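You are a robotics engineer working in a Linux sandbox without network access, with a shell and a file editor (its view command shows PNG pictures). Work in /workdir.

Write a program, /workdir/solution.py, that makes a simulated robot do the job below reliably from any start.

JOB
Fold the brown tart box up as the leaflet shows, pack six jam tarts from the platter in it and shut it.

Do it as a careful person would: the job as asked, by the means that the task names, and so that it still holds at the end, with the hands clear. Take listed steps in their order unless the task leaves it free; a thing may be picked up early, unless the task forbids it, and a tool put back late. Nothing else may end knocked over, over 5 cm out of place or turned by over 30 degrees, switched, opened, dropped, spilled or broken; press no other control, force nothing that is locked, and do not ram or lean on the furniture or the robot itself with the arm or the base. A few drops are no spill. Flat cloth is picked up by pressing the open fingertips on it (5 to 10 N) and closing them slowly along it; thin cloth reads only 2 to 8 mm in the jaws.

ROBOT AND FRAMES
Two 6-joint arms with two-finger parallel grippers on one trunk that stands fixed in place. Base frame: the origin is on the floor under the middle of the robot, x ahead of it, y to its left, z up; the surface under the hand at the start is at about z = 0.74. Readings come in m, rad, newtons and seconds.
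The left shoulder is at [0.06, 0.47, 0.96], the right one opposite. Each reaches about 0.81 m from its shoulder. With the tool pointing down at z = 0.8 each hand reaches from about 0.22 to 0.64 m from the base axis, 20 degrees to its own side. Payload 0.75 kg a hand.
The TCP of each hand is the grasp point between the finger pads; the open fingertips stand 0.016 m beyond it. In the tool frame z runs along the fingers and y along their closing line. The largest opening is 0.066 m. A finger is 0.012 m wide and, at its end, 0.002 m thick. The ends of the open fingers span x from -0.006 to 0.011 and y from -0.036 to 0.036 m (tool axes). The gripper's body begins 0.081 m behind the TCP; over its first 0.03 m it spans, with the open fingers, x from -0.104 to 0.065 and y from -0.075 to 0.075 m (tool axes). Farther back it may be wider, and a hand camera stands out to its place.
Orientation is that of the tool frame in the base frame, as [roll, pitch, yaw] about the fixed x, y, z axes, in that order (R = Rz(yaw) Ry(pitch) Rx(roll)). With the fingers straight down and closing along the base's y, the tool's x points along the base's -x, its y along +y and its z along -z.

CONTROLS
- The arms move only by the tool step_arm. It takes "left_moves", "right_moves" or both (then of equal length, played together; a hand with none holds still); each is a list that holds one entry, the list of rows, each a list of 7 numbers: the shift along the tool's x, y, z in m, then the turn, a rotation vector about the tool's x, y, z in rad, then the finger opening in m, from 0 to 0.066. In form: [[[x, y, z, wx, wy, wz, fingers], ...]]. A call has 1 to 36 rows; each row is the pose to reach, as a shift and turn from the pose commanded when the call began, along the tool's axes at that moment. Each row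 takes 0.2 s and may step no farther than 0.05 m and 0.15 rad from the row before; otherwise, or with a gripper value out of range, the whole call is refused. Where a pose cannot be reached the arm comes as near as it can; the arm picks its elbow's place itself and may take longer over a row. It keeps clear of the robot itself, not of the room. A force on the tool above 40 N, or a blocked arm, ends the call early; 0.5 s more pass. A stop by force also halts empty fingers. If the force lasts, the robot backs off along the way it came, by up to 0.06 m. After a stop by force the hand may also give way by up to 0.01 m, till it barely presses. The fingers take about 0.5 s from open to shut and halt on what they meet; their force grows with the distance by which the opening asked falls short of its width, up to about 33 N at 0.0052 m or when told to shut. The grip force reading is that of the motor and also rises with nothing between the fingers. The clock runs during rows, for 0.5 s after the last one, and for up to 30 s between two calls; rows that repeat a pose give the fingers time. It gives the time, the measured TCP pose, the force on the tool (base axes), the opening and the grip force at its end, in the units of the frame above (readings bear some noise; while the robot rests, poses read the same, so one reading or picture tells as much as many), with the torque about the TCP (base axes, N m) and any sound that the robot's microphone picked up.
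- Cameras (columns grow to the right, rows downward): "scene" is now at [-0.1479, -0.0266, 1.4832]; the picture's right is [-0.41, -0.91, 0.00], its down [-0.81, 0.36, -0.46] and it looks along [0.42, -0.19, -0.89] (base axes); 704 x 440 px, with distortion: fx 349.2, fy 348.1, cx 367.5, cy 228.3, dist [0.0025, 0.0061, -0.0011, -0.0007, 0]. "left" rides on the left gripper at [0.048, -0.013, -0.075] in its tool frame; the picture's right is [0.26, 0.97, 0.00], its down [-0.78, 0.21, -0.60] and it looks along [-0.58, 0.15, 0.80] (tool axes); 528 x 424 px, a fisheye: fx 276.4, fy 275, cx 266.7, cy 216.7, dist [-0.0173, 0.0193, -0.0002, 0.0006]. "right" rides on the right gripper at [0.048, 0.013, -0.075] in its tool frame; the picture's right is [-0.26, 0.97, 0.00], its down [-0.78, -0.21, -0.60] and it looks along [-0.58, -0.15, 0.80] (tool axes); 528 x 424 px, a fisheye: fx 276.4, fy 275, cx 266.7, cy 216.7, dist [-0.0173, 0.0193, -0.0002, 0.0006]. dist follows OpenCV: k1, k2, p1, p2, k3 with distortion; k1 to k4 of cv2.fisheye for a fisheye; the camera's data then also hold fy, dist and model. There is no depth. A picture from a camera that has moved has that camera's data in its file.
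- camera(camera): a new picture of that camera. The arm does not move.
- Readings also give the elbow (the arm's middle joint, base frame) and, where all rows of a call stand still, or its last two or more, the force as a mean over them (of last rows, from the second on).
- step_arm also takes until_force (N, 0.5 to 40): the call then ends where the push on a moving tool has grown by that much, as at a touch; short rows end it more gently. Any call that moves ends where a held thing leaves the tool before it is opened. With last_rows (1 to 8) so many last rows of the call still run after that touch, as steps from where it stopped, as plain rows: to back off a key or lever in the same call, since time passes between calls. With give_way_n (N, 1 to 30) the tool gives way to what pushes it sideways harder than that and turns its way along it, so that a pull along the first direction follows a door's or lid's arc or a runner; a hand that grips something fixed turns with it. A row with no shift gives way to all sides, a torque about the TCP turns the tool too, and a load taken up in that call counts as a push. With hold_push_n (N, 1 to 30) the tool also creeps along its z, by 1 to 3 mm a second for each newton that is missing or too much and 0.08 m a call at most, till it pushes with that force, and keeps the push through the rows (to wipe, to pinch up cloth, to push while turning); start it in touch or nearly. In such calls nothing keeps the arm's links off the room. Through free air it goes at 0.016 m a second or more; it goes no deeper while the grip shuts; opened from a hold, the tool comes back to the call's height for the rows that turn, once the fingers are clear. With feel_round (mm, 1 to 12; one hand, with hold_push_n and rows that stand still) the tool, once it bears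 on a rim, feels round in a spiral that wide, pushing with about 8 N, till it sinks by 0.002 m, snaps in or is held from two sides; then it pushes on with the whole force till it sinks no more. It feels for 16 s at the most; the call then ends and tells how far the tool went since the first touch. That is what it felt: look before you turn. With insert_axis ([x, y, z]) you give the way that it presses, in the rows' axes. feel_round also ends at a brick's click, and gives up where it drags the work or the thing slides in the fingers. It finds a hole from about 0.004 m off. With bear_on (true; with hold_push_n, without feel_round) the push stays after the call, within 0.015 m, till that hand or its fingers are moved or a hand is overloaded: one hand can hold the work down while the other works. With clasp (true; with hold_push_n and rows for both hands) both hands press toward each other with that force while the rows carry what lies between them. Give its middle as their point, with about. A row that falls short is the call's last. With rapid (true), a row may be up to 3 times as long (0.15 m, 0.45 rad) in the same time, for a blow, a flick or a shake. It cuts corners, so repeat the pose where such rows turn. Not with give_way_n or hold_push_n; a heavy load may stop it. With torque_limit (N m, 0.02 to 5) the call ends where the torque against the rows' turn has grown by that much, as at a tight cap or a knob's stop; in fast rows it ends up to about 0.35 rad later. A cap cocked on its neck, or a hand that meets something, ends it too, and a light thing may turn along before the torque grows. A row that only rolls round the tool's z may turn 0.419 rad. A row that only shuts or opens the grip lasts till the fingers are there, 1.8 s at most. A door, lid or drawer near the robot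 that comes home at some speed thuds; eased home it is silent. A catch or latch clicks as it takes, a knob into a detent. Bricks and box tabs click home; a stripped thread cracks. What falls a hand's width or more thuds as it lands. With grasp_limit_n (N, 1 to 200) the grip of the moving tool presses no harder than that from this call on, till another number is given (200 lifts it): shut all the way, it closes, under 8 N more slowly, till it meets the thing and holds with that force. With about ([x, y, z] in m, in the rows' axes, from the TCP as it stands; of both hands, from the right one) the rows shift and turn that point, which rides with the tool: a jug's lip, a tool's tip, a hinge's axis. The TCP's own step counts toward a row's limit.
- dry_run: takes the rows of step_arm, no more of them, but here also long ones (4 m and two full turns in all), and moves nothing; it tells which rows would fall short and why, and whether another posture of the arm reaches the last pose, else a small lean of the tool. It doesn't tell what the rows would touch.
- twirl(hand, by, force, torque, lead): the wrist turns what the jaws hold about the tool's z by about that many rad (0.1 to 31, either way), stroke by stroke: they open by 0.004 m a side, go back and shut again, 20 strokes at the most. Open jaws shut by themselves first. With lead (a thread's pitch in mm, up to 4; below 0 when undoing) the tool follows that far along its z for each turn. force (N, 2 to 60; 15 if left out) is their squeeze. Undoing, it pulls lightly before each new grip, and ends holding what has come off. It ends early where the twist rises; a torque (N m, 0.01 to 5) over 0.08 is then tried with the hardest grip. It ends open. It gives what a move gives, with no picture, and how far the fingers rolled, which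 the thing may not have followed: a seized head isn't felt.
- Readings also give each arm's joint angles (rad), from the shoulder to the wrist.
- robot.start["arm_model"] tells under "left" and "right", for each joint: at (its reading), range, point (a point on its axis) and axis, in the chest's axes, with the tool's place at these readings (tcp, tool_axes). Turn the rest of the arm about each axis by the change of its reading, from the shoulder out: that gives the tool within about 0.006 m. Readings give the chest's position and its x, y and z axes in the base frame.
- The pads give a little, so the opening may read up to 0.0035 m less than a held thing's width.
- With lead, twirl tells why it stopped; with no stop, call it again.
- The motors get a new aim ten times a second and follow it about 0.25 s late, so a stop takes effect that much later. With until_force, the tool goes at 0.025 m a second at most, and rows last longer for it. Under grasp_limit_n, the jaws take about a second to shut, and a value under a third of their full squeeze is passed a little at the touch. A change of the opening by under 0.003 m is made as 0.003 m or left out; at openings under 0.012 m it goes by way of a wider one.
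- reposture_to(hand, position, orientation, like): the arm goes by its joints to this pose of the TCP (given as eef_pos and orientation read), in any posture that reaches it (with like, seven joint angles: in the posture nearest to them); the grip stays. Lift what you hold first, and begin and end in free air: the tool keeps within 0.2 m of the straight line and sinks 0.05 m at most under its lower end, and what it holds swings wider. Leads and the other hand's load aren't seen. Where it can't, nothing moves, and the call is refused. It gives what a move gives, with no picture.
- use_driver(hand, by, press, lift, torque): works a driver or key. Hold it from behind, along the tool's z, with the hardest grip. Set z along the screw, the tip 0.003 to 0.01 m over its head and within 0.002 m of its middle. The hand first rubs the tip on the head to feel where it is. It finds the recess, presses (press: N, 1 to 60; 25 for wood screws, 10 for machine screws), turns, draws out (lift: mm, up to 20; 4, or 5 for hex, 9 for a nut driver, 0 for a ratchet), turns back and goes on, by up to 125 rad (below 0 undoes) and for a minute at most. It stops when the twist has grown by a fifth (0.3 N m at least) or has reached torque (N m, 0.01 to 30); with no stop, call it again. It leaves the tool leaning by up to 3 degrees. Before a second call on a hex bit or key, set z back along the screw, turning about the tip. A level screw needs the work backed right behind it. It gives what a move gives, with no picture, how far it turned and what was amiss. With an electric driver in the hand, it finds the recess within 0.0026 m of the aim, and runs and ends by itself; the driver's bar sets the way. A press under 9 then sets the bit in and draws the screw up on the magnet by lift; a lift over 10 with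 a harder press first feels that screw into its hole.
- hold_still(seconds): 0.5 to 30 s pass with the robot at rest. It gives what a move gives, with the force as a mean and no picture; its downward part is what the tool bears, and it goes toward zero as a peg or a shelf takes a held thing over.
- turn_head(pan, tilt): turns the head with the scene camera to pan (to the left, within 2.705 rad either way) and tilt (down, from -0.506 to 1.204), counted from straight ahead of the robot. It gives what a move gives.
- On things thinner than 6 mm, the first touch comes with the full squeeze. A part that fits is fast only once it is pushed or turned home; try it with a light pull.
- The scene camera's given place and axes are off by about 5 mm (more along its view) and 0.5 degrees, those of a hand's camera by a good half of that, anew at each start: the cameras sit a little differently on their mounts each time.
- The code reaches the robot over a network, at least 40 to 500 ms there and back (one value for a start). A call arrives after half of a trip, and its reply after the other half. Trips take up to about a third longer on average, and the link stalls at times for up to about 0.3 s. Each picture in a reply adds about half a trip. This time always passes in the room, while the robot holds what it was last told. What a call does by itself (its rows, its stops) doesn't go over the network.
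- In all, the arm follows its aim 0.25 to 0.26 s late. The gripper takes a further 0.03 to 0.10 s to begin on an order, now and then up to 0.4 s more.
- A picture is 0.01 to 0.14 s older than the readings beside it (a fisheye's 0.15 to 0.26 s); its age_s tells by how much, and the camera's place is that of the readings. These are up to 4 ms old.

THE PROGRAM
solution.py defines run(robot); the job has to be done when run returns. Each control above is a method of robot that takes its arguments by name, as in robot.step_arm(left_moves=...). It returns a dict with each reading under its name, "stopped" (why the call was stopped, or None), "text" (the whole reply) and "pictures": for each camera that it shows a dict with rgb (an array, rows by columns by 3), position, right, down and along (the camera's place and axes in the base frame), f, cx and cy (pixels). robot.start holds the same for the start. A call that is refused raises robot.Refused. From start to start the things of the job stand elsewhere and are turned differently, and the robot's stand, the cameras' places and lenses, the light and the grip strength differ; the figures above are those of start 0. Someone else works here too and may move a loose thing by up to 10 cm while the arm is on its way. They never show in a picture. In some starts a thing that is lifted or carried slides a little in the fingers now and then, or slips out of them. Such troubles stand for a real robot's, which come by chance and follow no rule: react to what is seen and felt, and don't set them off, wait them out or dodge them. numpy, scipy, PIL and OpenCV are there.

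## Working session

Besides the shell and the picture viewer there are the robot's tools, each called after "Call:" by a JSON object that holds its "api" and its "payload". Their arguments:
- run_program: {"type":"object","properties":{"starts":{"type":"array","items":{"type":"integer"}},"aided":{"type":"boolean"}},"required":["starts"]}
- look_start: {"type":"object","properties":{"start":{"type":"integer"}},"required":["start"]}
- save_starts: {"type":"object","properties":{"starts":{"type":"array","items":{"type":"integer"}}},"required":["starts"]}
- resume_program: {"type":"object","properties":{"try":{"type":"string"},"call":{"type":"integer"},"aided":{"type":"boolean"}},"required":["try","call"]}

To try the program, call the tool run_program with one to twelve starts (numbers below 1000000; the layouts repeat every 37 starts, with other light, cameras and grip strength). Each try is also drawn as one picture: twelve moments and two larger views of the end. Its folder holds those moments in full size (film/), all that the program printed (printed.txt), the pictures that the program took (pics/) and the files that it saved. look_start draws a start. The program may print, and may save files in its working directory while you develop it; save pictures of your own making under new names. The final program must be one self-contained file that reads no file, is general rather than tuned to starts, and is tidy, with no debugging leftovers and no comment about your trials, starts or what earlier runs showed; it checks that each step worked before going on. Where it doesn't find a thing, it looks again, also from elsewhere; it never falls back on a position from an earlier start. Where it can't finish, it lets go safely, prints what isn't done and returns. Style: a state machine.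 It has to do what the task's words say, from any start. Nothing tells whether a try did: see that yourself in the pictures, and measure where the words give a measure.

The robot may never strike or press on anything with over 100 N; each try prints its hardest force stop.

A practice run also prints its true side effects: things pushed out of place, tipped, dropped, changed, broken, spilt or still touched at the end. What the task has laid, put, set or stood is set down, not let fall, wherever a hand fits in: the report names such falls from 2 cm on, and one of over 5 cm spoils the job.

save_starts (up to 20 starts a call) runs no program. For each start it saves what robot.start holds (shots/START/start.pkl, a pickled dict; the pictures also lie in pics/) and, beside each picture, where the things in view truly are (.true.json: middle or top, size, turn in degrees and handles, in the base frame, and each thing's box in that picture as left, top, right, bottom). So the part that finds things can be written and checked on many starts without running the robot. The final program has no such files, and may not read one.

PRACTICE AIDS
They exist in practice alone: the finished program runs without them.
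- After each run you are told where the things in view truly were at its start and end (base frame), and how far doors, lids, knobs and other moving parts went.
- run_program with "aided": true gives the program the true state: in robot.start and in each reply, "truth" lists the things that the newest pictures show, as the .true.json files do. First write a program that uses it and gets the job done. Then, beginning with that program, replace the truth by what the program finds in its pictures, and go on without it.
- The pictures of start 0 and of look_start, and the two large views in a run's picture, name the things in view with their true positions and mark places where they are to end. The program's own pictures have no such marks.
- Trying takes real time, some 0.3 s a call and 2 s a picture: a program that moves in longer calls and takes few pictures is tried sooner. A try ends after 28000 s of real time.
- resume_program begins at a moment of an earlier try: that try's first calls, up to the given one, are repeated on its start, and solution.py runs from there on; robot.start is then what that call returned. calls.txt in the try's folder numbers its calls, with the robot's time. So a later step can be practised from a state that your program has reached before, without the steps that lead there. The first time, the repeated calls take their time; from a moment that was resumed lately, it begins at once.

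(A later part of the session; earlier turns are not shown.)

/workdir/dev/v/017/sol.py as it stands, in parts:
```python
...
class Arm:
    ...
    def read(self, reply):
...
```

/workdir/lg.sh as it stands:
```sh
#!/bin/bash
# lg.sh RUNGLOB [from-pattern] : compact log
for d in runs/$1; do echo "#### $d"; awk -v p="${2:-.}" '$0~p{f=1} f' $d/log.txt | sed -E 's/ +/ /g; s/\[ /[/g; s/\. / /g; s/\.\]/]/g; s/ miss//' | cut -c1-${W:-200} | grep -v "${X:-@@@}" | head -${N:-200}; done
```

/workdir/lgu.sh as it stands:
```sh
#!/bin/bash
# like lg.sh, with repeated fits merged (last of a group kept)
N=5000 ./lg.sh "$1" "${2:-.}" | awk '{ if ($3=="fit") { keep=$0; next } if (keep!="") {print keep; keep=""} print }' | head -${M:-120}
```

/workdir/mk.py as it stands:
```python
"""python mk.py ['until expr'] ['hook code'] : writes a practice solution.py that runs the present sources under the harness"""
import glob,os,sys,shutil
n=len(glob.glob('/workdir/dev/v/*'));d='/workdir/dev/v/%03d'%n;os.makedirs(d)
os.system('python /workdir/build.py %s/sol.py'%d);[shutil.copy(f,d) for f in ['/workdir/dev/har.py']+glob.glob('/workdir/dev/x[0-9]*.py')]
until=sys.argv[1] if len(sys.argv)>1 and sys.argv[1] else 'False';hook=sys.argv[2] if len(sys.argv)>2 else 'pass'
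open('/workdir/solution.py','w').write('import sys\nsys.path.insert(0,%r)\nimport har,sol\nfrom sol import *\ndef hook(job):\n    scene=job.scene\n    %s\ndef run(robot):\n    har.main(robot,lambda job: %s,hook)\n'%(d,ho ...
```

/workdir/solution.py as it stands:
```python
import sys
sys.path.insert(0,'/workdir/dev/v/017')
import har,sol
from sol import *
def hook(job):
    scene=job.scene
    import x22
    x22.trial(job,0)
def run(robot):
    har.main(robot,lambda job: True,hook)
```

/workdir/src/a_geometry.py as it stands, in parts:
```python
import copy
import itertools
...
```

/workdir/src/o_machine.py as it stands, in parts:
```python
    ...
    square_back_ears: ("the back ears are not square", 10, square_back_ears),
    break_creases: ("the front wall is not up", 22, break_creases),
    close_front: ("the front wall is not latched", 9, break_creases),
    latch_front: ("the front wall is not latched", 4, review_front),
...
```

```bash
cd /workdir; W=190 M=130 ./lgu.sh "155_start56" "== close_front" | grep -v "slide_box\|lift_off" | sed -E 's/ at \[.*\] err \[[^]]*\]//' | cut -c1-170
```

```text
#### runs/155_start56
 421 681.1 == close_front
 421 681.1 > move_box [425 -190 -264.5]
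 424 689.8 fit sr [99 80] fro13 inn59 bac24/24 fs69/69 ffe62/62 fbe89/87 ns71 nfe62 nbe86/87 nw-6
 428 696.9 do r clamp 1373 [-0.1 0.6 1.5] w 1.8/0 sq 32 F [-0 -0 -0]
 430 701.5 do r let_go 1386 [-1.1 -1.2 -0.3] w 25.7/26 sq 0 F [-0 0 -2]
 432 701.5 fit sr [99 82] fro13 inn59 bac24/24 fs69/69 ffe62/62 fbe88/87 ns71 nfe62 nbe86/87 nw-4
 432 701.5 > roll_front_wall
 435 704.1 fit sr [99 69] fro13 inn58 bac24/24 fs69/69 ffe62/62 fbe88/87 ns71 nfe62 nbe86/87 nw-5
 436 706.9 do r roll_front_wall 2209 [-1.7 -1 -1.8] w 25.7/26 sq 0 F [1 0 1]
 441 713.1 do r clamp 1373 [-0.7 -1.3 0.9] w 1.8/0 sq 33 F [0 0 0]
 442 714.6 do r roll_front_wall 2211 [1 -1.7 0.6] w 2.0/0 sq 32 F [-3 -2 22]
 445 720.1 fit sl [99 87] fro13/13 top1/3 inn58/57 bac24/24 fs69/74* ffe65 fbe88/87 ns71 nfe62/63 nbe86
 446 723.9 do l roll_front_wall 2216 [-0.4 -1.6 -1.2] w 65.8/66 sq 0 F [-3 2 2]
 448 729.5 do l roll_front_wall 2219 [1.7 3.1 -1.8] w 66.0/66 sq 1 F [-3 7 4]
 449 731.2 do r roll_front_wall 2221 [1.1 -0.6 0.3] w 2.0/0 sq 32 F [0 0 23]
 450 734.5 do l roll_front_wall 2225 [-3.6 1.2 -7 ] w 42.5/42 sq 0 F [-5 6 2]
 451 736.5 do l roll_front_wall 2225 [-5.3 -0.2 -9.2] w 42.5/41 sq 0 F [-5 4 1]
 452 739.4 do l let_go 1386 [0.2 -0.2 -0.8] w 65.5/66 sq 0 F [4 -4 -2]
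 452 739.4 PRINT Trying again, as the left hand slid off the inner wall.
 457 747.0 fit s [91] fro27 top8 inn64/58* bac24/24 fs69/71 ffe64/62 fbe88/87 ns71/72 nfe64/63 nbe86
 457 747.0 == break_creases
 457 747.0 == close_front
 457 747.0 > roll_front_wall
 461 754.8 fit sr [98 69] fro22 top5 inn57 bac23/24 fs69/71 ffe65/62 fbe88/87 ns70 nfe64 nbe87/86 nw-12
 462 759.4 do r roll_front_wall 2209 [-0.4 -0.9 -0.3] w 26.0/26 sq 0 F [1 1 1]
 467 765.6 do r clamp 1373 [-0.3 0.8 -0.4] w 2.0/0 sq 32 F [-2 -2 2]
 468 767.1 do r roll_front_wall 2211 [-0.1 0.8 -0.3] w 2.0/0 sq 32 F [-2 -1 22]
 471 772.4 fit sl [98 93] fro23 top5/2 inn55/58 bac24/24 fs71/74 ffe63/62 fbe88/87 ns70 nfe63/63 nbe87
 472 775.2 do l roll_front_wall 2216 [0 -0.8 0.5] w 65.5/66 sq 0 F [-3 2 1]
 477 784.0 do l roll_front_wall 2219 [0.7 2.7 -1.8] w 66.0/66 sq 1 F [-3 7 4]
 478 785.6 do r roll_front_wall 2221 [0.9 1.1 -0.2] w 2.0/0 sq 32 F [1 1 20]
 479 789.1 do l roll_front_wall 2225 [-2.5 3.3 -4.9] w 42.5/42 sq 1 F [-6 8 4]
 480 791.2 do l roll_front_wall 2225 [-5.7 0.2 -9 ] w 42.0/41 sq 0 F [-4 5 2]
 481 794.1 do l let_go 1386 [0.5 0.9 0.3] w 66.0/66 sq 0 F [4 -4 -1]
 481 794.1 PRINT Trying again, as the left hand slid off the inner wall.
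 486 801.7 fit s [90] fro31 top9 inn63/61 bac23/23 fs71/71 ffe65/62 fbe88/87 ns70/72 nfe65/63 nbe87/86
 486 801.7 == break_creases
 486 801.7 == close_front
 486 801.7 > roll_front_wall
 490 809.4 fit sr [96 72] fro27 top7 inn57 bac22/23 fs71/71 ffe64/62 fbe87/87 ns70 nfe64 nbe87/86 nw-4
 491 814.1 do r roll_front_wall 2209 [0.6 -0.3 -0.3] w 26.0/26 sq 0 F [0 -0 1]
 492 816.2 do r clamp 1373 [-0.8 -0.4 -0.9] w 2.0/0 sq 32 F [-1 -1 3]
 493 817.7 do r roll_front_wall 2211 [-0.6 -0.6 -0.9] w 2.0/0 sq 32 F [1 0 23]
 496 822.8 fit sl [97 90] fro28 top4/2 inn59/61 bac23/23 fs72/74 ffe63/62 fbe88/87 ns70 nfe63/63 nbe87
 497 826.6 do l roll_front_wall 2216 [0.5 0.6 -0 ] w 66.0/66 sq 0 F [-2 2 1]
 498 831.1 do l roll_front_wall 2219 [0.9 1.5 -1 ] w 66.0/66 sq 0 F [-3 7 4]
 499 832.8 do r roll_front_wall 2221 [0.3 -0.6 -1.2] w 2.0/0 sq 32 F [2 1 18]
 500 836.1 do l roll_front_wall 2225 [-3 1.7 -4.1] w 42.5/42 sq 1 F [-6 8 5]
 501 838.2 do l roll_front_wall 2225 [-2.2 -0.3 -0.6] w 42.5/41 sq 2 F [-7 8 7]
 502 842.9 do l roll_front_wall 2225 [-4.8 1.9 -8.9] w 64.5/66 sq 0 F [4 -5 -2]
 503 845.6 do l let_go 1386 [-0.3 -0.3 -0.9] w 64.5/66 sq 0 F [3 -4 -2]
 503 845.6 PRINT Trying again, as the left hand slid off the inner wall.
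 508 853.1 fit s [91] fro32 top9/2* inn64/63 bac23/23 fs71/71 ffe64/63 fbe87/87 ns71 nfe67/63 nbe87
 508 853.1 == break_creases
 508 853.1 == close_front
 508 853.1 > roll_front_wall
 512 861.2 fit sr [95 75] fro31 top9 inn65 bac22/23 fs71/71 ffe63/63 fbe87/87 ns71 nfe64 nbe87/85
 513 864.5 do r roll_front_wall 2209 [-0.4 -0.5 -0.5] w 26.0/26 sq 0 F [0 1 2]
 518 870.6 do r clamp 1373 [-0.4 -0.2 -0.2] w 1.8/0 sq 32 F [-4 -2 2]
 519 872.1 do r roll_front_wall 2211 [0.1 -0.4 -0.2] w 2.0/0 sq 32 F [-3 -2 23]
 522 876.8 fit sl [99 90] fro33 inn62/63 bac22/23 fs72/74 ffe63/62 fbe87/87 ns71 nfe64/63 nbe87
 523 879.4 do l roll_front_wall 2216 [-0.6 1.2 0.1] w 64.5/66 sq 0 F [-3 2 2]
 527 887.1 do l roll_front_wall 2219 [-1.3 1.8 -0.6] w 64.8/66 sq 1 F [-3 6 3]
 528 888.8 do r roll_front_wall 2221 [0.4 -0.5 -0.3] w 2.0/0 sq 32 F [1 -1 20]
 529 892.1 do l roll_front_wall 2225 [-2.3 1.6 -4.1] w 42.8/42 sq 2 F [-6 8 5]
 530 894.7 do l roll_front_wall 2225 [-2.4 -0.9 -1.4] w 40.5/41 sq 2 F [-5 5 7]
 531 899.4 do l roll_front_wall 2225 [-0.3 -0.6 2 ] w 65.0/66 sq 0 F [2 -3 2]
 532 904.0 do l roll_front_wall 2225 [-17.1 4.7 -19.6] w 35.0/34 sq 4 F [-15 15 5]
 533 907.0 do l let_go 1386 [0 0.8 0.6] w 66.0/66 sq 0 F [4 -4 -1]
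 533 907.0 PRINT Trying again, as the left hand slid off the inner wall.
 538 914.5 fit s [98] fro43 top10/2* inn71/63* bac21/22 fs71/71 ffe62/62 fbe87/87 ns65 nfe66/62 nbe87
 538 914.5 == break_creases
 538 914.5 == close_front
 538 914.5 > roll_front_wall
 543 924.6 fit sr [98 73] fro34 top15 inn81 bac21/22 fs71/71 ffe62/62 fbe87/87 ns57 nfe64 nbe87/85 nw-7
 544 929.0 do r roll_front_wall 2209 [-0.7 0.5 0.3] w 26.0/26 sq 0 F [0 -1 1]
 546 932.0 do r clamp 1373 [0.2 0.9 0.5] w 2.0/0 sq 32 F [-4 -2 2]
 547 933.4 do r roll_front_wall 2211 [0.8 1 0.5] w 2.0/0 sq 32 F [-1 -1 22]
 550 937.9 fit sl [94 69] fro24/32* inn108/63* bac21/22 fs72/74 ffe63/62 fbe87/87 ns56 nfe66/62 nbe86
 551 940.8 do l roll_front_wall 2216 [-1.6 1.6 0.2] w 66.0/66 sq 0 F [-3 2 2]
 556 949.8 do l roll_front_wall 2219 [7.9 9.2 0.9] w 66.0/66 sq 0 F [-6 9 7]
 557 951.5 do r roll_front_wall 2221 [0.7 -0.4 0.2] w 2.0/0 sq 32 F [1 1 22]
 558 954.8 do l roll_front_wall 2225 [4.1 5.5 6.6] w 42.8/42 sq 3 F [-14 15 14]
 559 956.9 do l roll_front_wall 2225 [6.9 8.9 9.2] w 42.3/41 sq 2 F [-16 17 18]
 560 961.6 do l roll_front_wall 2225 [11.7 7.7 11.1] w 66.0/66 sq 1 F [5 -1 5]
 561 966.3 do l roll_front_wall 2225 [10.4 0.8 12.3] w 35.0/34 sq 2 F [-2 4 10]
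 562 971.4 do l roll_front_wall 2231 [10 -14.8 28.9] w 12.5/10 sq 8 F [1 -1 15]
 563 973.9 do l roll_front_wall 2233 [8.3 -11.7 25.6] w 5.0/0 sq 32 F [0 0 16]
 563 973.9 PRINT Trying again, as the inner wall didn't fold down against the front wall.
 568 981.4 fit s [98] fro53/51 top0/3 inn74/70 bac19/19 fs72/70 ffe66 fbe87/87 ns68/72 nfe68/73* nbe86
 568 981.4 == break_creases
 568 981.4 == close_front
 568 981.4 > move_box [425 -190 -264.5]
 573 994.2 fit sr [99 83] fro53 inn72 bac18/19 fs72/70 ffe75/72 fbe86/87 ns71 nfe74 nbe87/85 nw-4
 575 1000.6 do r clamp 1373 [-0.8 0.2 0.2] w 2.0/0 sq 32 F [0 -0 4]
 577 1005.2 do r let_go 1386 [0 0.7 1.1] w 25.7/26 sq 0 F [0 0 -2]
 579 1005.2 fit sr [97 82] fro53 inn72/70 bac18/19 fs71/70 ffe73/71 fbe86/87 ns71 nfe73 nbe86/85 nw-8
 579 1005.2 > roll_front_wall
 582 1008.6 fit sr [98 68] fro52 inn72 bac18/19 fs71/70 ffe73/71 fbe86/87 ns71 nfe73 nbe87/85 nw-6
 583 1012.1 do r roll_front_wall 2209 [0.5 -0.8 -0.3] w 25.7/26 sq 0 F [1 -0 2]
 588 1018.2 do r clamp 1373 [-0.3 0.1 0.9] w 2.0/0 sq 32 F [-2 -2 3]
 589 1019.7 do r roll_front_wall 2211 [0 0.1 1 ] w 2.0/0 sq 32 F [-1 -1 24]
 592 1024.3 fit sl [98 93] fro52/48 top-6/3* inn77/70* bac18/19 fs72/74 ffe73/73 fbe86/87 ns71 nfe73/71 nbe86 nw-3
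 593 1026.9 do l roll_front_wall 2216 [-0.2 -0.4 0.4] w 65.5/66 sq 0 F [-3 3 2]
 594 1031.4 do l roll_front_wall 2219 [-0.8 -2.5 0.1] w 65.8/66 sq 0 F [-3 5 4]
 595 1033.1 do r roll_front_wall 2221 [0.7 -1.5 1.1] w 2.0/0 sq 32 F [-1 -2 24]
 596 1036.4 do l roll_front_wall 2225 [-2.7 -0.1 -1.7] w 42.0/42 sq 1 F [-6 7 5]
 597 1038.4 do l roll_front_wall 2225 [-2 -1.5 -0.6] w 42.0/41 sq 0 F [-4 4 5]
 598 1043.1 do l roll_front_wall 2225 [-0.9 -1.5 2.6] w 65.5/66 sq 1 F [3 -3 2]
 599 1047.8 do l roll_front_wall 2225 [-3.2 -3.3 -0.4] w 34.5/34 sq 1 F [-3 3 5]
 600 1052.9 do l roll_front_wall 2231 [-1.2 -7.4 4.9] w 16.3/10 sq 9 F [-1 0 6]
 601 1055.7 do l roll_front_wall 2233 [-3.3 -5.1 -0.3] w 12.3/0 sq 32 F [-2 1 6]
 602 1057.6 do l roll_front_wall 2236 [-3.4 -3.6 -0.7] w 9.7/0 sq 32 F [-2 2 7]
 603 1058.4 do r roll_front_wall 2239 [0.2 -1 0.9] w 2.0/0 sq 32 F [-1 -1 19]
 604 1061.3 do r let_go 1386 [-0.1 1.2 -0.3] w 26.0/26 sq 0 F [3 2 -1]
 604 1061.3 == latch_front
 604 1061.3 > latch_front_wall
 607 1063.6 fit sr [93 76] TILT 3 fro90/91 top60/58 inn128/122* bac18 fs89/91 ffe90/90 fbe81/87* ns88/91 nfe90/90 nbe86/85 nw-3
 608 1066.5 do r land 2255 [-2.7 1.5 -2.3] w 12.0/12 sq 0 F [-1 -2 1]
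 613 1072.1 do r press 2262 [1.2 0.6 3.5] w 11.5/12 sq 0 F [1 1 4]
 614 1073.4 do r press 2262 [2.3 1.1 3.2] w 11.5/12 sq 0 F [3 3 14]
 615 1074.6 do r press 2262 [3.3 1.2 3.2] w 11.8/12 sq 0 F [2 3 17]
 616 1076.1 do l latch_front_wall 2286 [-3.2 2.7 -3.6] w 14.5/14 sq 2 F [-5 6 1]
 617 1077.6 do l latch_front_wall 2287 [-4.6 -1.8 -2.3] w 14.5/14 sq 2 F [-6 5 5]
 618 1079.7 do l latch_front_wall 2290 [-4.1 -1.1 -2.4] w 8.5/0 sq 31 F [2 -3 -5]
```

```bash
cd /workdir; sed -i 's/^import copy$/import collections\nimport copy/' src/a_geometry.py; sed -i 's/"the front wall is not latched", 9,/"the front wall is not latched", 12,/; s/"the front wall is not up", 22,/"the front wall is not up", 26,/' src/o_machine.py; cat src/n_tarts.py src/m_lid.py
```

```text
# ---------------------------------------------------------------- the tarts
# Spots are where a tart's foot stands, in the base frame.

BOX_SPOTS = [(x, y) for y in (-64, -7, 54) for x in (37, -37)]
BOX_FLOOR = np.array(list(itertools.product(range(-46, 47, 3), range(-66, 55, 3))))
GENTLE = 3          # the squeeze for a tart
CARRY_HEIGHT = 54


def box_spot(scene, x, y):
    origin, axes = scene.frame
    return origin + axes @ (x, y, 3) * MM


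def packed(scene, spot):
    """Whether a tart stands in the box, clear of where the wings and the flap come down."""
    x, y, _ = scene.in_box_frame(spot)
    return abs(x) < 60 and -73 < y < 63


def free_spots(scene):
    """The places in the box that are still to be filled, shifted away from tarts that stand a little off theirs."""
    spots = np.array([box_spot(scene, x, y) for x, y in BOX_FLOOR])
    room = np.min([np.linalg.norm((spots - tart)[:, :2], axis=1) for tart in scene.tarts], axis=0) / MM
    free = []
    for place in BOX_SPOTS:
        shift = np.linalg.norm(BOX_FLOOR - place, axis=1)
        score = np.where((shift < 16) & (room > 47), np.minimum(room, 56) - 0.3 * shift, 0)
        free += [spots[score.argmax()]] * int(score.max() > 0)
    return free or [spots[room.argmax()]] * int(room.max() > 47)


def find_all_tarts(scene):
    """With the hands out of the way, looks for tarts on the platter, in the box and on the bench."""
    scene.park(*HANDS)
    scene.look()
    found = []
    for gaze in GAZES:
        if gaze is not GAZES[0]:
            scene.rig.turn_head(gaze)
        picture = scene.rig.picture("scene")
        scene.see_things(picture)
        for spot in find_tarts(picture, (0.15, -0.7), (0.8, 0.6), TABLE_Z + PLATTER_HEIGHT):
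            height = 3 * MM if scene.holds(spot) else PLATTER_HEIGHT * (scene.platter.distance(spot) < 0.002)
            spot = picture.eye + (spot + TART_HEIGHT * EZ - picture.eye) * (
                (TABLE_Z + height + TART_HEIGHT - picture.eye[2]) / (spot[2] + TART_HEIGHT - picture.eye[2]))
            if scene.leaflet is None or scene.leaflet.distance(spot) > 0.01:
                if all(np.linalg.norm((spot - other)[:2]) > 0.035 for other in found):
                    found.append(spot - TART_HEIGHT * EZ)
        if len(found) >= 6:
            break
    if gaze is not GAZES[0]:
        scene.rig.turn_head(GAZES[0])
    scene.tarts = found[:6]


def tart_hold(spot, bearing, lean, width, grip=None, lift=0):
    """The fingers about a tart, leaning toward a bearing."""
    out = rot_z(bearing) @ EX
    along = -(cosd(lean) * EZ + sind(lean) * out)
    return Hold((spot - BASE[0]) / MM + (12.5 + lift) * EZ + 7.5 * along, along, cross(EZ, out), width, grip=grip)


class Move:
    """How one hand carries a tart from one spot to another."""

    def __init__(self, hand, start, end, bearings, lean):
        self.hand, self.start, self.end, self.bearings, self.lean = hand, start, end, bearings, lean

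    def at_start(self, width, grip=None, lift=0):
        return tart_hold(self.start, self.bearings[0], self.lean, width, grip, lift)

    def at_end(self, width, grip=None, lift=0):
        return tart_hold(self.end, self.bearings[1], self.lean, width, grip, lift)

    def aloft(self):
        return [at(50, 0, CARRY_HEIGHT - (spot[2] - TABLE_Z) / MM)
                for at, spot in ((self.at_start, self.start), (self.at_end, self.end))]

    def reach(self):
        return Reach(self.hand, [self.at_start(66, lift=70), self.at_start(66), *self.aloft(), self.at_end(58, lift=1),
                                 self.at_end(58, lift=70)])

    def blocks(self, scene):
        others = [Tart(spot) for spot in scene.tarts if np.linalg.norm(spot - self.start) > 0.03]
        poses = scene.estimate.poses()
        back_ears = {name: pose for name, pose in poses.items() if name.endswith("back ear")}
        walls = box_blocks(poses)[1:] + box_blocks(back_ears, 5 * MM)
        return [SHOULDER_PLATE] + [scene.leaflet] * bool(scene.leaflet) + walls + others


def plan_move(scene, hand, start, end, steepest):
    """The most upright way for a hand to carry a tart between two spots; None if there is none."""
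    square = scene.estimate.place[2] + SIDE[hand] * np.pi / 2
    toward = [np.arctan2(*(shoulder(hand) - spot)[1::-1]) for spot in (start, end)]
    for lean in [lean for lean in (0, 10, 17, 24, 31, 37) if lean <= steepest]:
        options = []
        for bearings in itertools.product(*((square, (square + way) / 2, way) for way in toward)):
            move = Move(hand, start, end, bearings, lean)
            best = move.reach().posture(BASE, move.blocks(scene), spare=0.003, gap=0.001)
            options += [(best[0], move)] if best else []
        if options:
            return max(options, key=lambda option: option[0])[1]
    return None


def next_move(scene):
    """Fills the spots that the left hand can't reach first, handing tarts on by way of spots that both reach."""
    def vacant(spot):
        return all(np.linalg.norm((spot - tart)[:2]) > 0.07 for tart in scene.tarts)

    def from_left(spot):
        return np.linalg.norm(spot - shoulder("left"))

    free = sorted(free_spots(scene), key=from_left, reverse=True)
    if not free:
        raise Trouble("there is no room for another tart in the box")
    loose = sorted((spot for spot in scene.tarts if not packed(scene, spot)), key=from_left, reverse=True)
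    waiting = [spot for spot in scene.tarts if packed(scene, spot) and from_left(spot) < from_left(free[0]) - 0.02]
    on_platter = [scene.platter.centre + scene.platter.axes @ (x, y, PLATTER_HEIGHT)
                  for x in (-0.05, 0, 0.05) for y in np.linspace(-0.1, 0.1, 5)]
    relays = free[:0:-1][:2] + sorted(filter(vacant, on_platter),
                                      key=lambda spot: np.linalg.norm(spot - shoulder("right")))[:2]
    for steepest in (24, 31, 37):
        for hand, starts in (("left", loose), ("right", loose + waiting)):
            for start in starts:
                move = plan_move(scene, hand, start, free[0], steepest)
                if move:
                    return move
        for relay in relays:
            if plan_move(scene, "right", relay, free[0], steepest):
                for start in loose:
                    move = plan_move(scene, "left", start, relay, steepest)
                    if move:
                        return move
    raise Trouble("no hand can bring a tart to its place")


def spot_tart(scene, hand, spot):
    """Where the hand's camera shows the tart that should stand at a spot."""
    found = find_tarts(scene.rig.picture(hand), spot[:2] - 0.07, spot[:2] + 0.07, spot[2])
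    found = [tart for tart in found if np.linalg.norm(tart - spot) < 0.028]
    if not found:
        raise Trouble("a tart isn't where it should be")
    return found[0]


def move_tart(scene, move):
    hand, other = move.hand, scene.rig.arms[OTHER[move.hand]]
    if not move.reach().posture(BASE, [SHOULDER_PLATE], scene.other_arm(hand), gap=0.04):
        scene.park(other.hand)
    work = Work(scene, move.reach(), BASE, move.blocks(scene))
    work.approach(move.at_start(66, lift=70), look=False)
    scene.tarts = [spot for spot in scene.tarts if spot is not move.start]
    move.start = spot_tart(scene, hand, move.start)
    work.arrive(move.at_start(66, lift=28))
    move.start = spot_tart(scene, hand, move.start)
    work.do([move.at_start(66, lift=28), move.at_start(66)])
    work.do([move.at_start(50, 0)] * 6, GENTLE)
    if not 36 < work.width < 52:
        raise Trouble("a tart slipped from the fingers")
    work.carry(move.aloft() + [move.at_end(50, 0, 25)], GENTLE, step=0.03)
    miss = (work.fingertip() - work.last.middle) * (1, 1, 0)
    miss *= next((share for share in (1, 0.5) if work.reaches(move.at_end(50).moved(-1.3 * share * miss))), 0)
    work.carry([move.at_end(50, 0, lift).moved(-miss) for lift in (20, 8, 0.5)], GENTLE)
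    if work.width < 30:
        raise Trouble("a tart slipped from the fingers")
    work.do([move.at_end(58, lift=0.5).moved(-miss)] * 3 + [move.at_end(58, lift=70)], rest=2)
    scene.tarts.append(spot_tart(scene, hand, move.end))


def pack_reaches():
    corner = Hold((-37, 53, 8), (0, -sind(24), -cosd(24)), EX, 58)
    return [Reach("left", [corner.moved(70 * EZ), corner]), brace_reach(CLEAR_OF_FLAP)] + shut_reaches()


def lid_stands_open(scene):
    """Whether the scene camera sees tarts in the box."""
    middle = scene.frame[0][:2]
    spots = find_tarts(scene.rig.picture("scene"), middle - 0.12, middle + 0.12, TABLE_Z + 3 * MM)
    return sum(map(scene.holds, spots)) > 1
# ---------------------------------------------------------------- the lid's wings and flap

RAISED = {"back": 25, "lid": -2}        # about how the lid stands once its crease is broken


def brace_reach(lean=26):
    """The left fingertips, wide apart, on the front wall's top."""
    point = (-20, 100.5 - 5.15 * cosd(lean), 46 + 5.15 * sind(lean))
    hold = Hold(point, (0, -sind(lean), -cosd(lean)), EX, 64, push=PIN)
    return Reach("left", [hold.drawn_back(70), hold], ways=(-1,))


def held_fold(panel, point, along, angles, stages):
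    """Holds that grip a panel as it stands and carry it through stages of the folds."""
    holds = [on_panel(panel, angles, point, along)]
    for stage in stages:
        total = sum(abs(stage[fold] - angles.get(fold, 0)) for fold in stage)
        for t in [*steps(0, 1, 6 / max(total, 6)), 1]:
            part = {fold: (1 - t) * angles.get(fold, 0) + t * stage[fold] for fold in stage}
            holds.append(on_panel(panel, {**angles, **part}, point, along))
        angles = {**angles, **stage}
    return holds


def wing_twist(s):
    """Folding a wing in the air, from its end, far enough for it to be hemmed."""
    wing = SIDES[s] + " wing"
    return lambda angles: held_fold(wing, (s * (WING_X + 26), -310, 0), (-sind(10), cosd(10), 0), angles,
                                    [{"back": 45, wing: 10}, {wing: 114}, {wing: 57, "back": max(angles["back"], 26)}])


def flap_fold(angles):
    """Folding the flap only so far that it will still press on the front wall and keep the lid shut."""
    return held_fold("flap", (20, -355, 0), EY, angles,
                     [{"flap": 40}, {"back": 10, "flap": 75}, {"flap": 102}, {"flap": 56, "back": 14}])


def lid_lift(angles):
    """Raising the lid by its far wing, so that it stands off the table."""
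    return held_fold("far wing", (WING_X + 20, -255, 0), (-cosd(50), sind(50), 0), angles, [{"back": 88}, {"back": 24}])


def held_reach(holds):
    first = holds[0].opened(28)
    return Reach("right", [first.drawn_back(50), first] + holds[4::5])


def fold_by_grip(scene, holds_for, results):
    """Grips a panel of the lid, carries it through its holds and lets go; `results` are the folds to expect."""
    work = Work(scene, held_reach(holds_for(scene.angles)))
    work.approach(holds_for(scene.angles)[0].opened(28).drawn_back(50))
    holds = holds_for(scene.angles)
    work.arrive(holds[0].opened(28))
    work.take_card(holds[0])
    scene.expect(results)
    work.carry(holds[1:])
    work.let_go(28, 55)
    scene.look("right", 3 * MM)


def hem_hold(s, angle, push=PIN, z=3.5, extra=0):
    """One fingertip pins the lid, the other presses the wing over."""
    skew = -20 * (s > 0)
    tip, edge = (radius * heading(angle) + 1.5 * heading(angle - 90) + (40, -1.5) for radius in (25, 35.5))
    lean = min(np.arctan2(tip[1], tip[0]) / DEG, np.interp(angle, (70, 120), (4, 36)))
    width = (edge if angle < 90 + lean else tip) @ heading(lean)
    hold = Seam(s * WING_X, -255, s * EX).hold(-40, z + 5 * abs(sind(skew)), lean, min(66, width + extra), push=push)
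    return hold.swung(hold.middle, hold.axes[:, 1], skew)


def hem_reach(s):
    return Reach("right", [hem_hold(s, 57, 0, 110, 9), hem_hold(s, 57, extra=9), hem_hold(s, 120), hem_hold(s, 174)])


def hem_wing(scene, s, most):
    """Presses a wing nearly flat onto the lid, so that it stays square and finds its way into the tray."""
    wing = SIDES[s] + " wing"
    work = Work(scene, hem_reach(s))
    work.approach(hem_hold(s, scene.angles[wing], 0, 110, 9))
    angle = min(scene.angles[wing], 85)
    work.do([hem_hold(s, angle, 0, 8, 9)], step=0.012)
    scene.expect({"back": (1, 4), "lid": (0, 2)})
    work.do([hem_hold(s, angle, 0, 4, 9)] + [hem_hold(s, angle, extra=9)] * 2
            + [hem_hold(s, a) for a in steps(angle, most, 4)], rest=2)
    scene.expect({wing: (90, 9)})
    work.do([hem_hold(s, a) for a in steps(most, 85, 7)]
            + [hem_hold(s, 85, push, z, 9) for push, z in ((PIN / 2, 3.5), (0, 6), (0, 100))], rest=2)
    scene.look("right", 3 * MM)


LID_REACHES = ([brace_reach(), held_reach(flap_fold(RAISED)), held_reach(lid_lift({"far wing": 92}))]
               + [reach for s in SIDES for reach in (held_reach(wing_twist(s)(RAISED)), hem_reach(s))])

# ---------------------------------------------------------------- shutting the lid
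# `swing` is the lid's whole turn from flat: 90 when upright and 180 when shut.

CLEAR_OF_FLAP = 40      # how far the left hand leans out for the flap to pass it


def lid_frame(swing, bent=0):
    """The lid's hinge, the way along the lid and its outer face's normal; the back wall rises first."""
    back = min(swing - bent, 90)
    return (np.array([0, BACK_Y - 43.4 * cosd(back), 1.5 + 43.4 * sind(back)]),
            np.array([0, -cosd(swing), sind(swing)]), np.array([0, -sind(swing), -cosd(swing)]))


def behind_lid(swing, gap=0, bent=0):
    """The right fingertips pushing the lid from behind; its own hinge may be bent already."""
    (hinge, along, normal), dip = lid_frame(swing, bent), np.interp(swing, (20, 180), (38, 85))
    radius, x = np.interp(swing, (110, 150), (168, 130)), np.interp(swing, (90, 150), (0, 40))
    fingers = unit([-np.tan(10 * DEG), cosd(dip), -sind(dip)])
    gap += (1.5 + (193.5 - radius) * np.tan(np.clip(dip + 22 - swing, 0, 50) * DEG)
            + 5 * abs(tool_axes(fingers, EX)[:, 0] @ normal))
    return Hold(hinge + radius * along + x * EX + gap * normal, fingers, EX, 24)


def over_flap(swing, radius, gap=0, push=0, width=40):
    """One left fingertip on the lid, the other in front of the flap at a radius from the lid's hinge."""
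    (hinge, along, normal), (fingers, closing) = lid_frame(swing), leaning(20, 12)
    tip = hinge + (radius - width * closing @ along) * along + (2.5 + gap) * normal - 35 * EX
    return Hold(tip, fingers, closing, width, -1, push=push)


def backstop(gap):
    return Hold((-30, BACK_Y - 6.2 - gap, 32), (0, sind(25), -cosd(25)), EX, 60)


def shut_reaches(first=12, bent=0):
    """The right hand behind the lid, the left one over the flap, the right one behind the back wall."""
    behind = [behind_lid(a, 0, bent) for a in np.linspace(first, 158, 5)]
    return [Reach("right", [behind[0].drawn_back(50)] + behind),
            Reach("left", [over_flap(158, 224, 8).moved((0, 15, 25)), over_flap(165, 222), over_flap(172, 178),
                           over_flap(180, 214)]),
            Reach("right", [backstop(15).drawn_back(60), backstop(0)])]


def swing_lid_over(scene):
    """The right hand swings the lid over, the left one takes it, the right one backs the box; returns both."""
    bent = max(0, scene.angles["lid"])
    first = max(12, scene.angles["back"] + bent - 8)
    reaches = shut_reaches(first, bent)
    right = Work(scene, reaches[0])
    right.approach(reaches[0].holds[0])
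    right.arrive(reaches[0].holds[1])
    scene.expect({"back": (90, 1.5 + bent / 10), "lid": (68, 5), "flap": (scene.angles["flap"], 6)})
    right.do([behind_lid(a, 0, bent) for a in steps(first, 146, 5)])
    scene.let_box_go()
    right.do([behind_lid(a) for a in steps(146, 158, 4)])
    left = Work(scene, reaches[1])
    left.approach(reaches[1].holds[0])
    if scene.angles["back"] + scene.angles["lid"] < 148:
        raise Trouble("the lid didn't come over")
    left.arrive(over_flap(158, 224, 8))
    left.do([over_flap(a, 222) for a in (158, 162, 165)])
    right.do([behind_lid(158, 15), behind_lid(158).moved((0, -40, 50))])
    scene.expect({"lid": (76, 3)})
    right = Work(scene, reaches[2])
    right.approach(reaches[2].holds[0], look=False)
    right.arrive(backstop(8))
    right.do([backstop(0)])
    return left, right


def tuck_flap(left):
    """Bends the flap in and lowers it behind the front wall; True once it is in."""
    offset = np.zeros(3)
    for radius in (188, 185, 182, 179):
        for r in (radius + 12, radius + 3, radius, radius)[2 * (radius < 188):]:
            hold = over_flap(165, r)
            left.do([hold.moved(offset)], step=0.005)
            offset = np.clip(offset + 0.9 * (hold.middle - left.fingertip()) * (1, 1, 0), -25, 25)
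        left.do([over_flap(a, radius).moved(offset) for a in steps(165, 172.5, 1.1)])
        if left.fingertip()[2] < left.last.middle[2] + 6:
            return True
        left.do([over_flap(165, radius).moved(offset)], step=0.01)
    return False


def press_lid_home(left, swing=172.5):
    left.do([over_flap(swing, 214)], step=0.008)
    left.do([over_flap(a, 214) for a in steps(swing, 180, 2)] + [over_flap(180, 214, push=20)] * 2, rest=2)
    left.do([over_flap(180, 214, 3), over_flap(180, 214, 3).moved((0, 30, 80))], rest=2)


def on_lid(z, push=0):
    """The left fingertips on the lid's front end."""
    return Hold((-35, 70, z), (sind(12), -sind(20), -cosd(20)), EX, 50, push=push)


def lid_press_reach():
    return Reach("left", [on_lid(150).moved(50 * EY), on_lid(85), on_lid(44)])


def press_lid_again(work):
    work.do([on_lid(85), on_lid(46)] + [on_lid(44, 20)] * 2 + [on_lid(48), on_lid(110)], rest=2, step=0.012)
```

```bash
cd /workdir; cat build.py; cat src/j_placing.py src/d_things.py
```

```text
import glob,sys
parts=sorted(glob.glob('/workdir/src/?_*.py'))
open(sys.argv[1] if len(sys.argv)>1 else '/workdir/solution.py','w').write('\n\n'.join(open(p).read().rstrip('\n')+'\n' for p in parts))
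# ---------------------------------------------------------------- putting the box where the hands reach it

def apart(a, b):
    """How far two places of the box are from each other, a turn counted at the distance of its corners."""
    return np.linalg.norm((np.asarray(a) - b) * [1, 1, 0.2], axis=-1)


def gap_to(thing, frame, angles):
    return thing.distance(box_points(panel_poses(frame, angles))).min() if thing else np.inf


def room_for_box(scene):
    """A function that tells how far the box would be from the things at a place; below 0 if off the bench."""
    flat, things = box_points(panel_poses(BASE, scene.angles)) - BASE[0], scene.things

    def room(place, nearest=0.0):
        outline = table_frame(place)[0] + flat @ rot_z(place[2]).T
        on_bench = (outline.min(0)[:2] > scene.bench_from).all() and outline[:, 0].min() > nearest
        return min(thing.distance(outline).min() for thing in things) if on_bench else -1

    return room


def suits(scene, reaches, spare=0.0):
    """Whether some work can be done where the box stands."""
    return all(reach.posture(scene.frame, scene.obstacles, spare=spare) for reach in reaches)


def standing_sides(scene):
    return [s for s in SIDES if scene.angles[SIDES[s] + " side"] > 55]


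class Stage:
    """Pieces of work that share a place of the box, and the place where the arms do them best, if there is one."""

    def __init__(self, reaches, place=None, leeway=1.0, lid_rises=False):
        self.reaches, self.leeway = reaches, leeway
        self.nearest = (SHOULDER_PLATE.centre + SHOULDER_PLATE.half)[0] * lid_rises
        self.place = place and np.array([place[0], place[1], place[2] * DEG])

    def choose(self, scene, reaches, thorough=False):
        """The nearest place to the best one that the box can be brought to and that suits some work."""
        start, room, obstacles, reaches = scene.estimate.place, room_for_box(scene), scene.obstacles, list(reaches)
        best = start.copy() if self.place is None else self.place.copy()
        on_the_way = min(room(start), 0.008) - 0.002
        for spare, grid in ((0.012, 0.015), (0.004, 0.015), (0.002, 0.006))[:2 + thorough]:
            turns = np.arange(-0.72, 0.72, 6 * grid) if standing_sides(scene) else [start[2] - best[2]]
            shifts = np.arange(-0.15, 0.151, grid), np.arange(-0.15, 0.151, 0.015)
            places = best + list(itertools.product(*shifts, turns))
            places = places[np.argsort(apart(places, best))]
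            for place in places[apart(places, best) < apart(places[0], best) + 0.15]:
                if room(place, self.nearest) < 0.003 + 1.25 * spare:
                    continue
                failed = next((r for r in reaches if not r.posture(table_frame(place), obstacles, spare=spare)), None)
                if failed:
                    reaches.sort(key=lambda reach: reach is not failed)
                elif all(room(start + (place - start) * t) > on_the_way for t in (0.2, 0.4, 0.6, 0.8)):
                    return place
        return None

    def take_up(self, scene, whole):
        """Brings the box to the best place for the whole stage, pushing things a little aside if it has to."""
        target = self.choose(scene, whole)
        best = scene.frame if self.place is None else table_frame(self.place)
        for name in PUSHES:
            if target is None and name not in scene.pushed and gap_to(getattr(scene, name), best, scene.angles) < 0.06:
                push_aside(scene, name)
                target = self.choose(scene, whole)
        scene.stage, scene.cramped = self, target is None
        if target is not None and (apart(scene.estimate.place, target) > self.leeway or not suits(scene, whole, 0.004)):
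            move_box(scene, target)

    def make_room(self, scene, *needed):
        """Sees to it that the box stands where the next piece of work can be done, and if it can be the rest."""
        whole, needed = self.reaches + list(needed), needed or self.reaches
        if scene.stage is not self:
            self.take_up(scene, whole)
        for attempt in range(3):
            gap = min(gap_to(thing, scene.frame, scene.angles) for thing in scene.things)
            if suits(scene, needed) and (attempt or gap > 0.009):
                return
            target = None if scene.cramped else self.choose(scene, whole)
            scene.cramped = target is None
            target = self.choose(scene, needed, thorough=True) if scene.cramped else target
            if target is None or apart(target, scene.estimate.place) < 0.005 and suits(scene, needed):
                break
            move_box(scene, target)
        if not suits(scene, needed):
            raise Trouble("there is no room to work on the box")


def sliding(hold, start, target):
    """The holds that take the box from one place to another."""
    shift = np.r_[target[:2] - start[:2], 0] @ rot_z(start[2]) / MM
    turn = wrap(target[2] - start[2]) / DEG
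    count = int(max(np.linalg.norm(shift) / 15, abs(turn) / 3.5)) + 2
    return [hold.swung(np.zeros(3), EZ, turn * t).moved(shift * t) for t in np.linspace(0, 1, count)]


def sliding_reach(scene, holds, start, target):
    """The reach of the first of some holds by which the right hand can slide the box, or None."""
    reaches = [Reach("right", [first.drawn_back(60), first, last, last.drawn_back(60)])
               for first, *_, last in (sliding(hold, start, target) for hold in holds)]
    return next((reach for spare in (0.01, 0.002) for reach in reaches
                 if reach.posture(table_frame(start), scene.obstacles, spare=spare)), None)


def wall_holds(scene):
    return [side_hold(s, min(scene.angles[SIDES[s] + " side"] + bent, 92), y, lean, 20).opened(26 + bent)
            for bent in (0, 10, 20) for s in standing_sides(scene)
            for y, lean in ((-10, 0), (-30, -18), (10, 18), (-35, -35), (45, 0))]


FLOOR_HOLDS = [Hold((0, y, 3.5), -EZ, closing, 60) for y in (0, -50) for closing in (EX, EY)]


def slide_box(scene, target, by_wall):
    """Slides the box with the right hand: by a side wall, or under the fingertips, which can't turn it."""
    start = scene.estimate.place
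    target = target if by_wall else np.r_[target[:2], start[2]]
    reach = sliding_reach(scene, wall_holds(scene) if by_wall else FLOOR_HOLDS, start, target)
    if reach is None:
        raise Trouble("the box can't be reached to move it")
    work, hold = Work(scene, reach), reach.holds[1]
    work.approach(reach.holds[0])
    start, cargo = scene.estimate.place, [scene.in_box_frame(spot) * MM for spot in scene.tarts if scene.holds(spot)]
    scene.tarts = [spot for spot in scene.tarts if not scene.holds(spot)]
    if by_wall:
        way = sliding(hold.but(width=3, grip=0), start, target)
        work.arrive(hold)
        work.take_card(way[0])
        scene.estimate.put_box(target, 6 * MM)
        work.carry(way)
        work.let_go(hold.width, 60)
    else:
        way = sliding(hold, start, np.r_[target[:2], start[2]])
        push = 7 * unit(way[-1].middle - way[0].middle) - 23 * EZ
        work.arrive(hold.drawn_back(5))
        scene.estimate.put_box(target, 10 * MM)
        work.do([hold.but(push=12 * -EZ)] + [hold.but(push=push) for hold in way[:1] + way + way[-1:]], rest=0)
        work.lift_off(100)
    scene.look("right")
    scene.tarts += [scene.frame[0] + scene.frame[1] @ spot for spot in cargo]


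def move_box(scene, target):
    """Brings the box to a place; where a side wall can't be held all the way, it is turned nearer to the robot."""
    scene.park("left")
    start, walls, room = scene.estimate.place, wall_holds(scene), room_for_box(scene)
    if sliding_reach(scene, walls, start, target):
        return slide_box(scene, target, by_wall=True)
    if walls and abs(wrap(target[2] - start[2])) > 3 * DEG:
        for shift in itertools.product(-np.arange(0, 0.13, 0.02), (0, 0.02, -0.02), [0]):
            spot, turned = start + shift, np.r_[(start + shift)[:2], target[2]]
            if min(room(spot), room(turned)) > min(room(start), 0.008) - 0.002 \
                    and sliding_reach(scene, walls, spot, turned):
                if np.any(shift):
                    slide_box(scene, spot, by_wall=False)
                slide_box(scene, turned, by_wall=True)
                break
    if apart(np.r_[target[:2], scene.estimate.place[2]], scene.estimate.place) > 0.003:
        slide_box(scene, target, by_wall=False)


def platter_pushes(platter):
    """The way to push the platter, and holds for shut fingers on its edge, in line with its middle."""
    edge = platter.centre - BASE[0] - min(platter.half[:2] / (abs(platter.axes[1, :2]) + 1e-6)) * EY
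    away = unit((platter.centre - shoulder("right")) * (1, 1, 0))
    return EY, [Hold(edge / MM + (0, -4, 5), sind(lean) * away - cosd(lean) * EZ, EY, 0) for lean in (10, 20, 30)]


def leaflet_pushes(leaflet):
    """The way to push the leaflet, and holds for shut fingers low on its face, toward its left end."""
    face, back = leaflet.centre - BASE[0] + leaflet.axes @ (-0.044, 0.07, -0.07), unit(leaflet.axes[:, 0] * (1, 1, 0))
    return back, [Hold(face / MM, sind(lean) * back - cosd(lean) * EZ, cross(EZ, back), 0) for lean in (48, 40, 32)]


PUSHES = {"leaflet": leaflet_pushes, "platter": platter_pushes}
ASIDE = 40      # how far a thing is pushed to make room, which leaves it about in its place


def stroke(touch, way, depth):
    return [touch.moved(shift * way + rise * EZ)
            for shift, rise in ((-22, 70), (-22, 0), (depth, 0), (depth - 12, 0), (depth - 22, 70))]


def push_aside(scene, name):
    """Pushes the platter or the leaflet in short strokes, and sees after each how far it has gone."""
    scene.park(*HANDS)
    scene.see_things(scene.rig.picture("scene"))
    scene.pushed.add(name)
    start, (way, touches) = getattr(scene, name).centre, PUSHES[name](getattr(scene, name))
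    for attempt in range(2):
        blocks = [block for block in box_blocks(scene.estimate.poses()) if block.centre[2] > TABLE_Z + 4 * MM]
        blocks += [SHOULDER_PLATE] + [scene.leaflet] * bool(name == "platter" and scene.leaflet)
        usable = [touch for touch in touches
                  if Reach("right", stroke(touch, way, ASIDE + 20)).posture(BASE, blocks, spare=0.003)]
        if usable:
            break
        farther = scene.estimate.place - 0.03 * way
        if attempt or room_for_box(scene)(farther) < 0.008:
            return
        move_box(scene, farther)
    depth = gone = 0
    for total in ASIDE * np.array([0.5, 0.85, 1]):
        depth = min(depth + total - gone, ASIDE + 20)
        above, before, *push, lifted = stroke(usable[0], way, depth)
        work = Work(scene, Reach("right", stroke(usable[0], way, ASIDE + 20)), BASE, blocks)
        work.approach(above, look=False)
        work.arrive(before)
        getattr(scene, name).centre = start + total * MM * way
        work.do(push, step=0.006)
        work.do([lifted])
        scene.park("right")
        scene.see_things(scene.rig.picture("scene"))
        gone = np.clip(np.linalg.norm(getattr(scene, name).centre - start) / MM, total - 14, ASIDE)
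    scene.look(spread=10 * MM)


# ---------------------------------------------------------------- learning the arms' errors

# Views of the box: the hand camera's place, what it looks at, and its turn.
VIEWS = {"right": (((-100, 80, 200), (0, 60, 0), 35), ((80, 0, 170), (0, 40, 0), -35),
                   ((-50, -250, 200), (0, -200, 0), 75), ((0, -190, 130), (0, -90, 0), 0)),
         "left": (((0, 280, 240), (0, 80, 0), 0), ((-60, 220, 200), (0, 100, 0), 40),
                  ((-70, 270, 170), (0, 100, 0), -30), ((-110, 210, 130), (-20, 110, 0), 90))}


def view_hold(hand, eye, target, turn):
    """The hold from which a hand's camera has a target just beyond the fingertips."""
    sight = tool_axes(np.array([-0.2, 0.15 * SIDE[hand], 0.9]), EY)
    axes = tool_axes(np.subtract(target, eye), rot_z(turn * DEG) @ EY) @ sight.T
    return Hold(eye + axes @ (-44, 13 * SIDE[hand], 91), axes[:, 2], axes[:, 1], 66)


def calibrate(scene, hand, views):
    """Looks at the box from several postures, which tells how the arm and its camera are off."""
    used = 0
    for view in views:
        reach = Reach(hand, [view_hold(hand, *view)], ways=(1,))
        if not reach.posture(scene.frame, scene.obstacles, gap=0.025):
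            continue
        Work(scene, reach).approach(reach.holds[0], look=False)
        pictures = [scene.rig.picture("scene"), scene.rig.picture(hand)]
        scene.estimate.fit_fingers(pictures[1], scene.rig.arms[hand].width)
        fit = Fit(scene.estimate, pictures)
        if fit.agreement()[1] > 0.7:
            used += 1
        else:
            fit.undo()
            scene.look()
    return used
# ---------------------------------------------------------------- finding things

BENCH = ((-0.05, -1.0), (1.0, 0.75))
PLATTER_HALF = np.array([0.085, 0.135])
PLATTER_HEIGHT, TART_HEIGHT, TART_RADIUS = 0.010, 0.021, 0.025
LEAFLET_SIZE, LEAFLET_LEAN = (0.427, 0.302), 31 * DEG


def bench_palette(picture):
    """The table's and the card's chroma, from a view of the whole bench."""
    points = Plan((0.2, -0.65), (0.65, 0.4), 0.006, TABLE_Z).points
    matt, colours = picture.colours_at(points, 0.5), picture.colours_at(points)
    table = np.median(matt[matt[:, 0] < np.percentile(matt[:, 0], 25) + 0.08], axis=0)
    warmer = colours[(colours[:, 0] > table[0] + 0.15) & (colours[:, 1] < table[1] - 0.02)]
    step = np.median(warmer, axis=0) - table if len(warmer) > 50 else np.array([0.26, -0.08])
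    return table, table + step * max(1, 0.25 / step[0])


def find_blank(picture):
    """How well the flat blank is seen, its place and its turn."""
    plan = Plan(*BENCH, 0.004, TABLE_Z)
    evidence = plan.view(picture, (picture.card - picture.table) * picture.clear)
    return plan.match(evidence, [panel.outline for panel in PANELS.values()], np.arange(-180, 180, 3) * DEG)


def find_platter(picture):
    """How well the platter is seen, its place and its turn."""
    plan = Plan(*BENCH, 0.004, TABLE_Z + PLATTER_HEIGHT)
    wood = ramp(picture.warm, 0.5, 0.9) * np.maximum(1 - picture.card, ramp(picture.shade, -0.25, -0.5))
    evidence = plan.view(picture, (wood - picture.table) * picture.clear)
    return plan.match(evidence, [PLATTER_HALF * [[1, 1], [1, -1], [-1, -1], [-1, 1]]], np.arange(-90, 90, 3) * DEG)


def find_tarts(picture, low, high, base):
    """Places of the tarts that stand at a height within a region, the plainest first: jam in a ring of crust."""
    plan = Plan(low, high, 0.001 if picture.fisheye else 0.002, base + TART_HEIGHT)
    clear = plan.view(picture, picture.clear)
    blue = np.clip(plan.view(picture, picture.blue), -0.7, 0.8)
    ticks = np.arange(-int(TART_RADIUS / plan.step), int(TART_RADIUS / plan.step) + 1) * plan.step
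    radius, bearing = np.hypot(ticks, ticks[:, None]), np.arctan2(ticks, ticks[:, None])
    jam, crust = (radius > 0.010) & (radius < 0.017), (radius > 0.0195) & (radius < 0.024)

    def mean(layer, part):
        return cv2.filter2D(layer, -1, (part / part.sum()).astype(np.float32), borderType=cv2.BORDER_CONSTANT)

    sectors = [abs(wrap(bearing - k * np.pi / 4)) < np.pi / 6 for k in range(8)]
    contrast = np.sort([(mean(blue, jam & part) - mean(blue, crust & part)) * (mean(clear, (jam | crust) & part) > 0.9)
                        for part in sectors], axis=0)
    score = contrast[1:6].mean(0) * (mean(plan.view(picture, picture.warm), jam | crust) > 0.9)
    found = []
    while score.max() > 0.22 and len(found) < 12:
        spot = plan.points[np.unravel_index(score.argmax(), score.shape)]
        apart = np.linalg.norm(plan.points - spot, axis=-1)
        weight = np.maximum(score - 0.6 * score.max(), 0) * (apart < 0.008)
        found.append((score.max(), np.r_[np.average(plan.points[..., :2], (0, 1), weight), base]))
        score[apart < 0.036] = 0
    return [spot for strength, spot in found if strength > 0.35 * found[0][0]]


def leaflet_axes(yaw):
    """Toward its back, along its foot and up its face."""
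    return rot_z(yaw) @ rot_y(LEAFLET_LEAN)


def find_leaflet(picture):
    """How well the leaflet is seen, the middle of its foot and its turn."""
    paper = ramp(picture.blue, 0.1, 0.25) * ramp(picture.warm, 1.1, 0.85) * ramp(picture.shade, -0.6, -0.4)
    paper = morph(morph(paper, cv2.MORPH_OPEN, 3), cv2.MORPH_CLOSE, 13)
    evidence = ((2 * paper - 1) * picture.clear).astype(np.float32)
    (width, height), t = LEAFLET_SIZE, np.linspace(0.05, 0.95, 10)

    def frame(inset):
        left, right, bottom, top = inset - width / 2, width / 2 - inset, inset, height - inset
        return np.array([(0, left + (right - left) * s, z) for s in t for z in (bottom, top)]
                        + [(0, y, bottom + (top - bottom) * s) for s in t for y in (left, right)])

    best = (0, np.array([0.62, -0.2]), 0)
    for reach, turn, count, inset in ((0.5, 45, 41, 0.025), (0.04, 8, 11, 0.014), (0.012, 3, 9, 0.008),
                                      (0.009, 3, 13, 0.003)):
        ticks = np.linspace(-reach, reach, count)
        feet = np.array([(*best[1] + (dx, dy), TABLE_Z) for dx in ticks[abs(ticks) < 0.3] for dy in ticks])
        options = []
        for yaw in best[2] + np.linspace(-turn, turn, min(count, 19)) * DEG:
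            inner, outer = (read_map(evidence, picture.project(feet[:, None] + frame(d) @ leaflet_axes(yaw).T)).mean(1)
                            for d in (inset, -inset))
            k = (inner - outer).argmax()
            options.append(((inner[k] - outer[k]) / 2, feet[k, :2], yaw))
        best = max(options, key=lambda option: option[0])
    return best
```

```bash
cd /workdir; awk 'length>120' src/*.py; python mk.py >/dev/null; (cd t; python mock.py "[0,5,22]" 2>&1 | tail -8); python build.py; python -c "
import ast;src=open('solution.py').read();ast.parse(src);print(len(src.splitlines()))"; grep -n "open(\|har\.\|truth" solution.py; cp solution.py dev/cand_157.py
```

```text
0 ok clock 1178 cpu 23 pics 170 tartmoves 9 learn_(290,-254,0) PUSHl[40.  1.] raise_(395,-270,-6) break_(380,-270,-2) break_(410,-275,-3) PUSHp[ 0. 40.] break_(410,-190,-10) fold_l(390,-155,-0)
5 ok clock 1014 cpu 13 pics 160 tartmoves 7 raise_(425,-210,-6) break_(425,-275,-3) break_(425,-190,-10) fold_l(405,-155,-0)
22 ok clock 1065 cpu 15 pics 160 tartmoves 10 learn_(412,-203,5) break_(425,-275,-3) break_(425,-190,-10) fold_l(405,-155,-0)
2994
2687:def lid_stands_open(scene):
2921:    if lid_stands_open(scene):
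```

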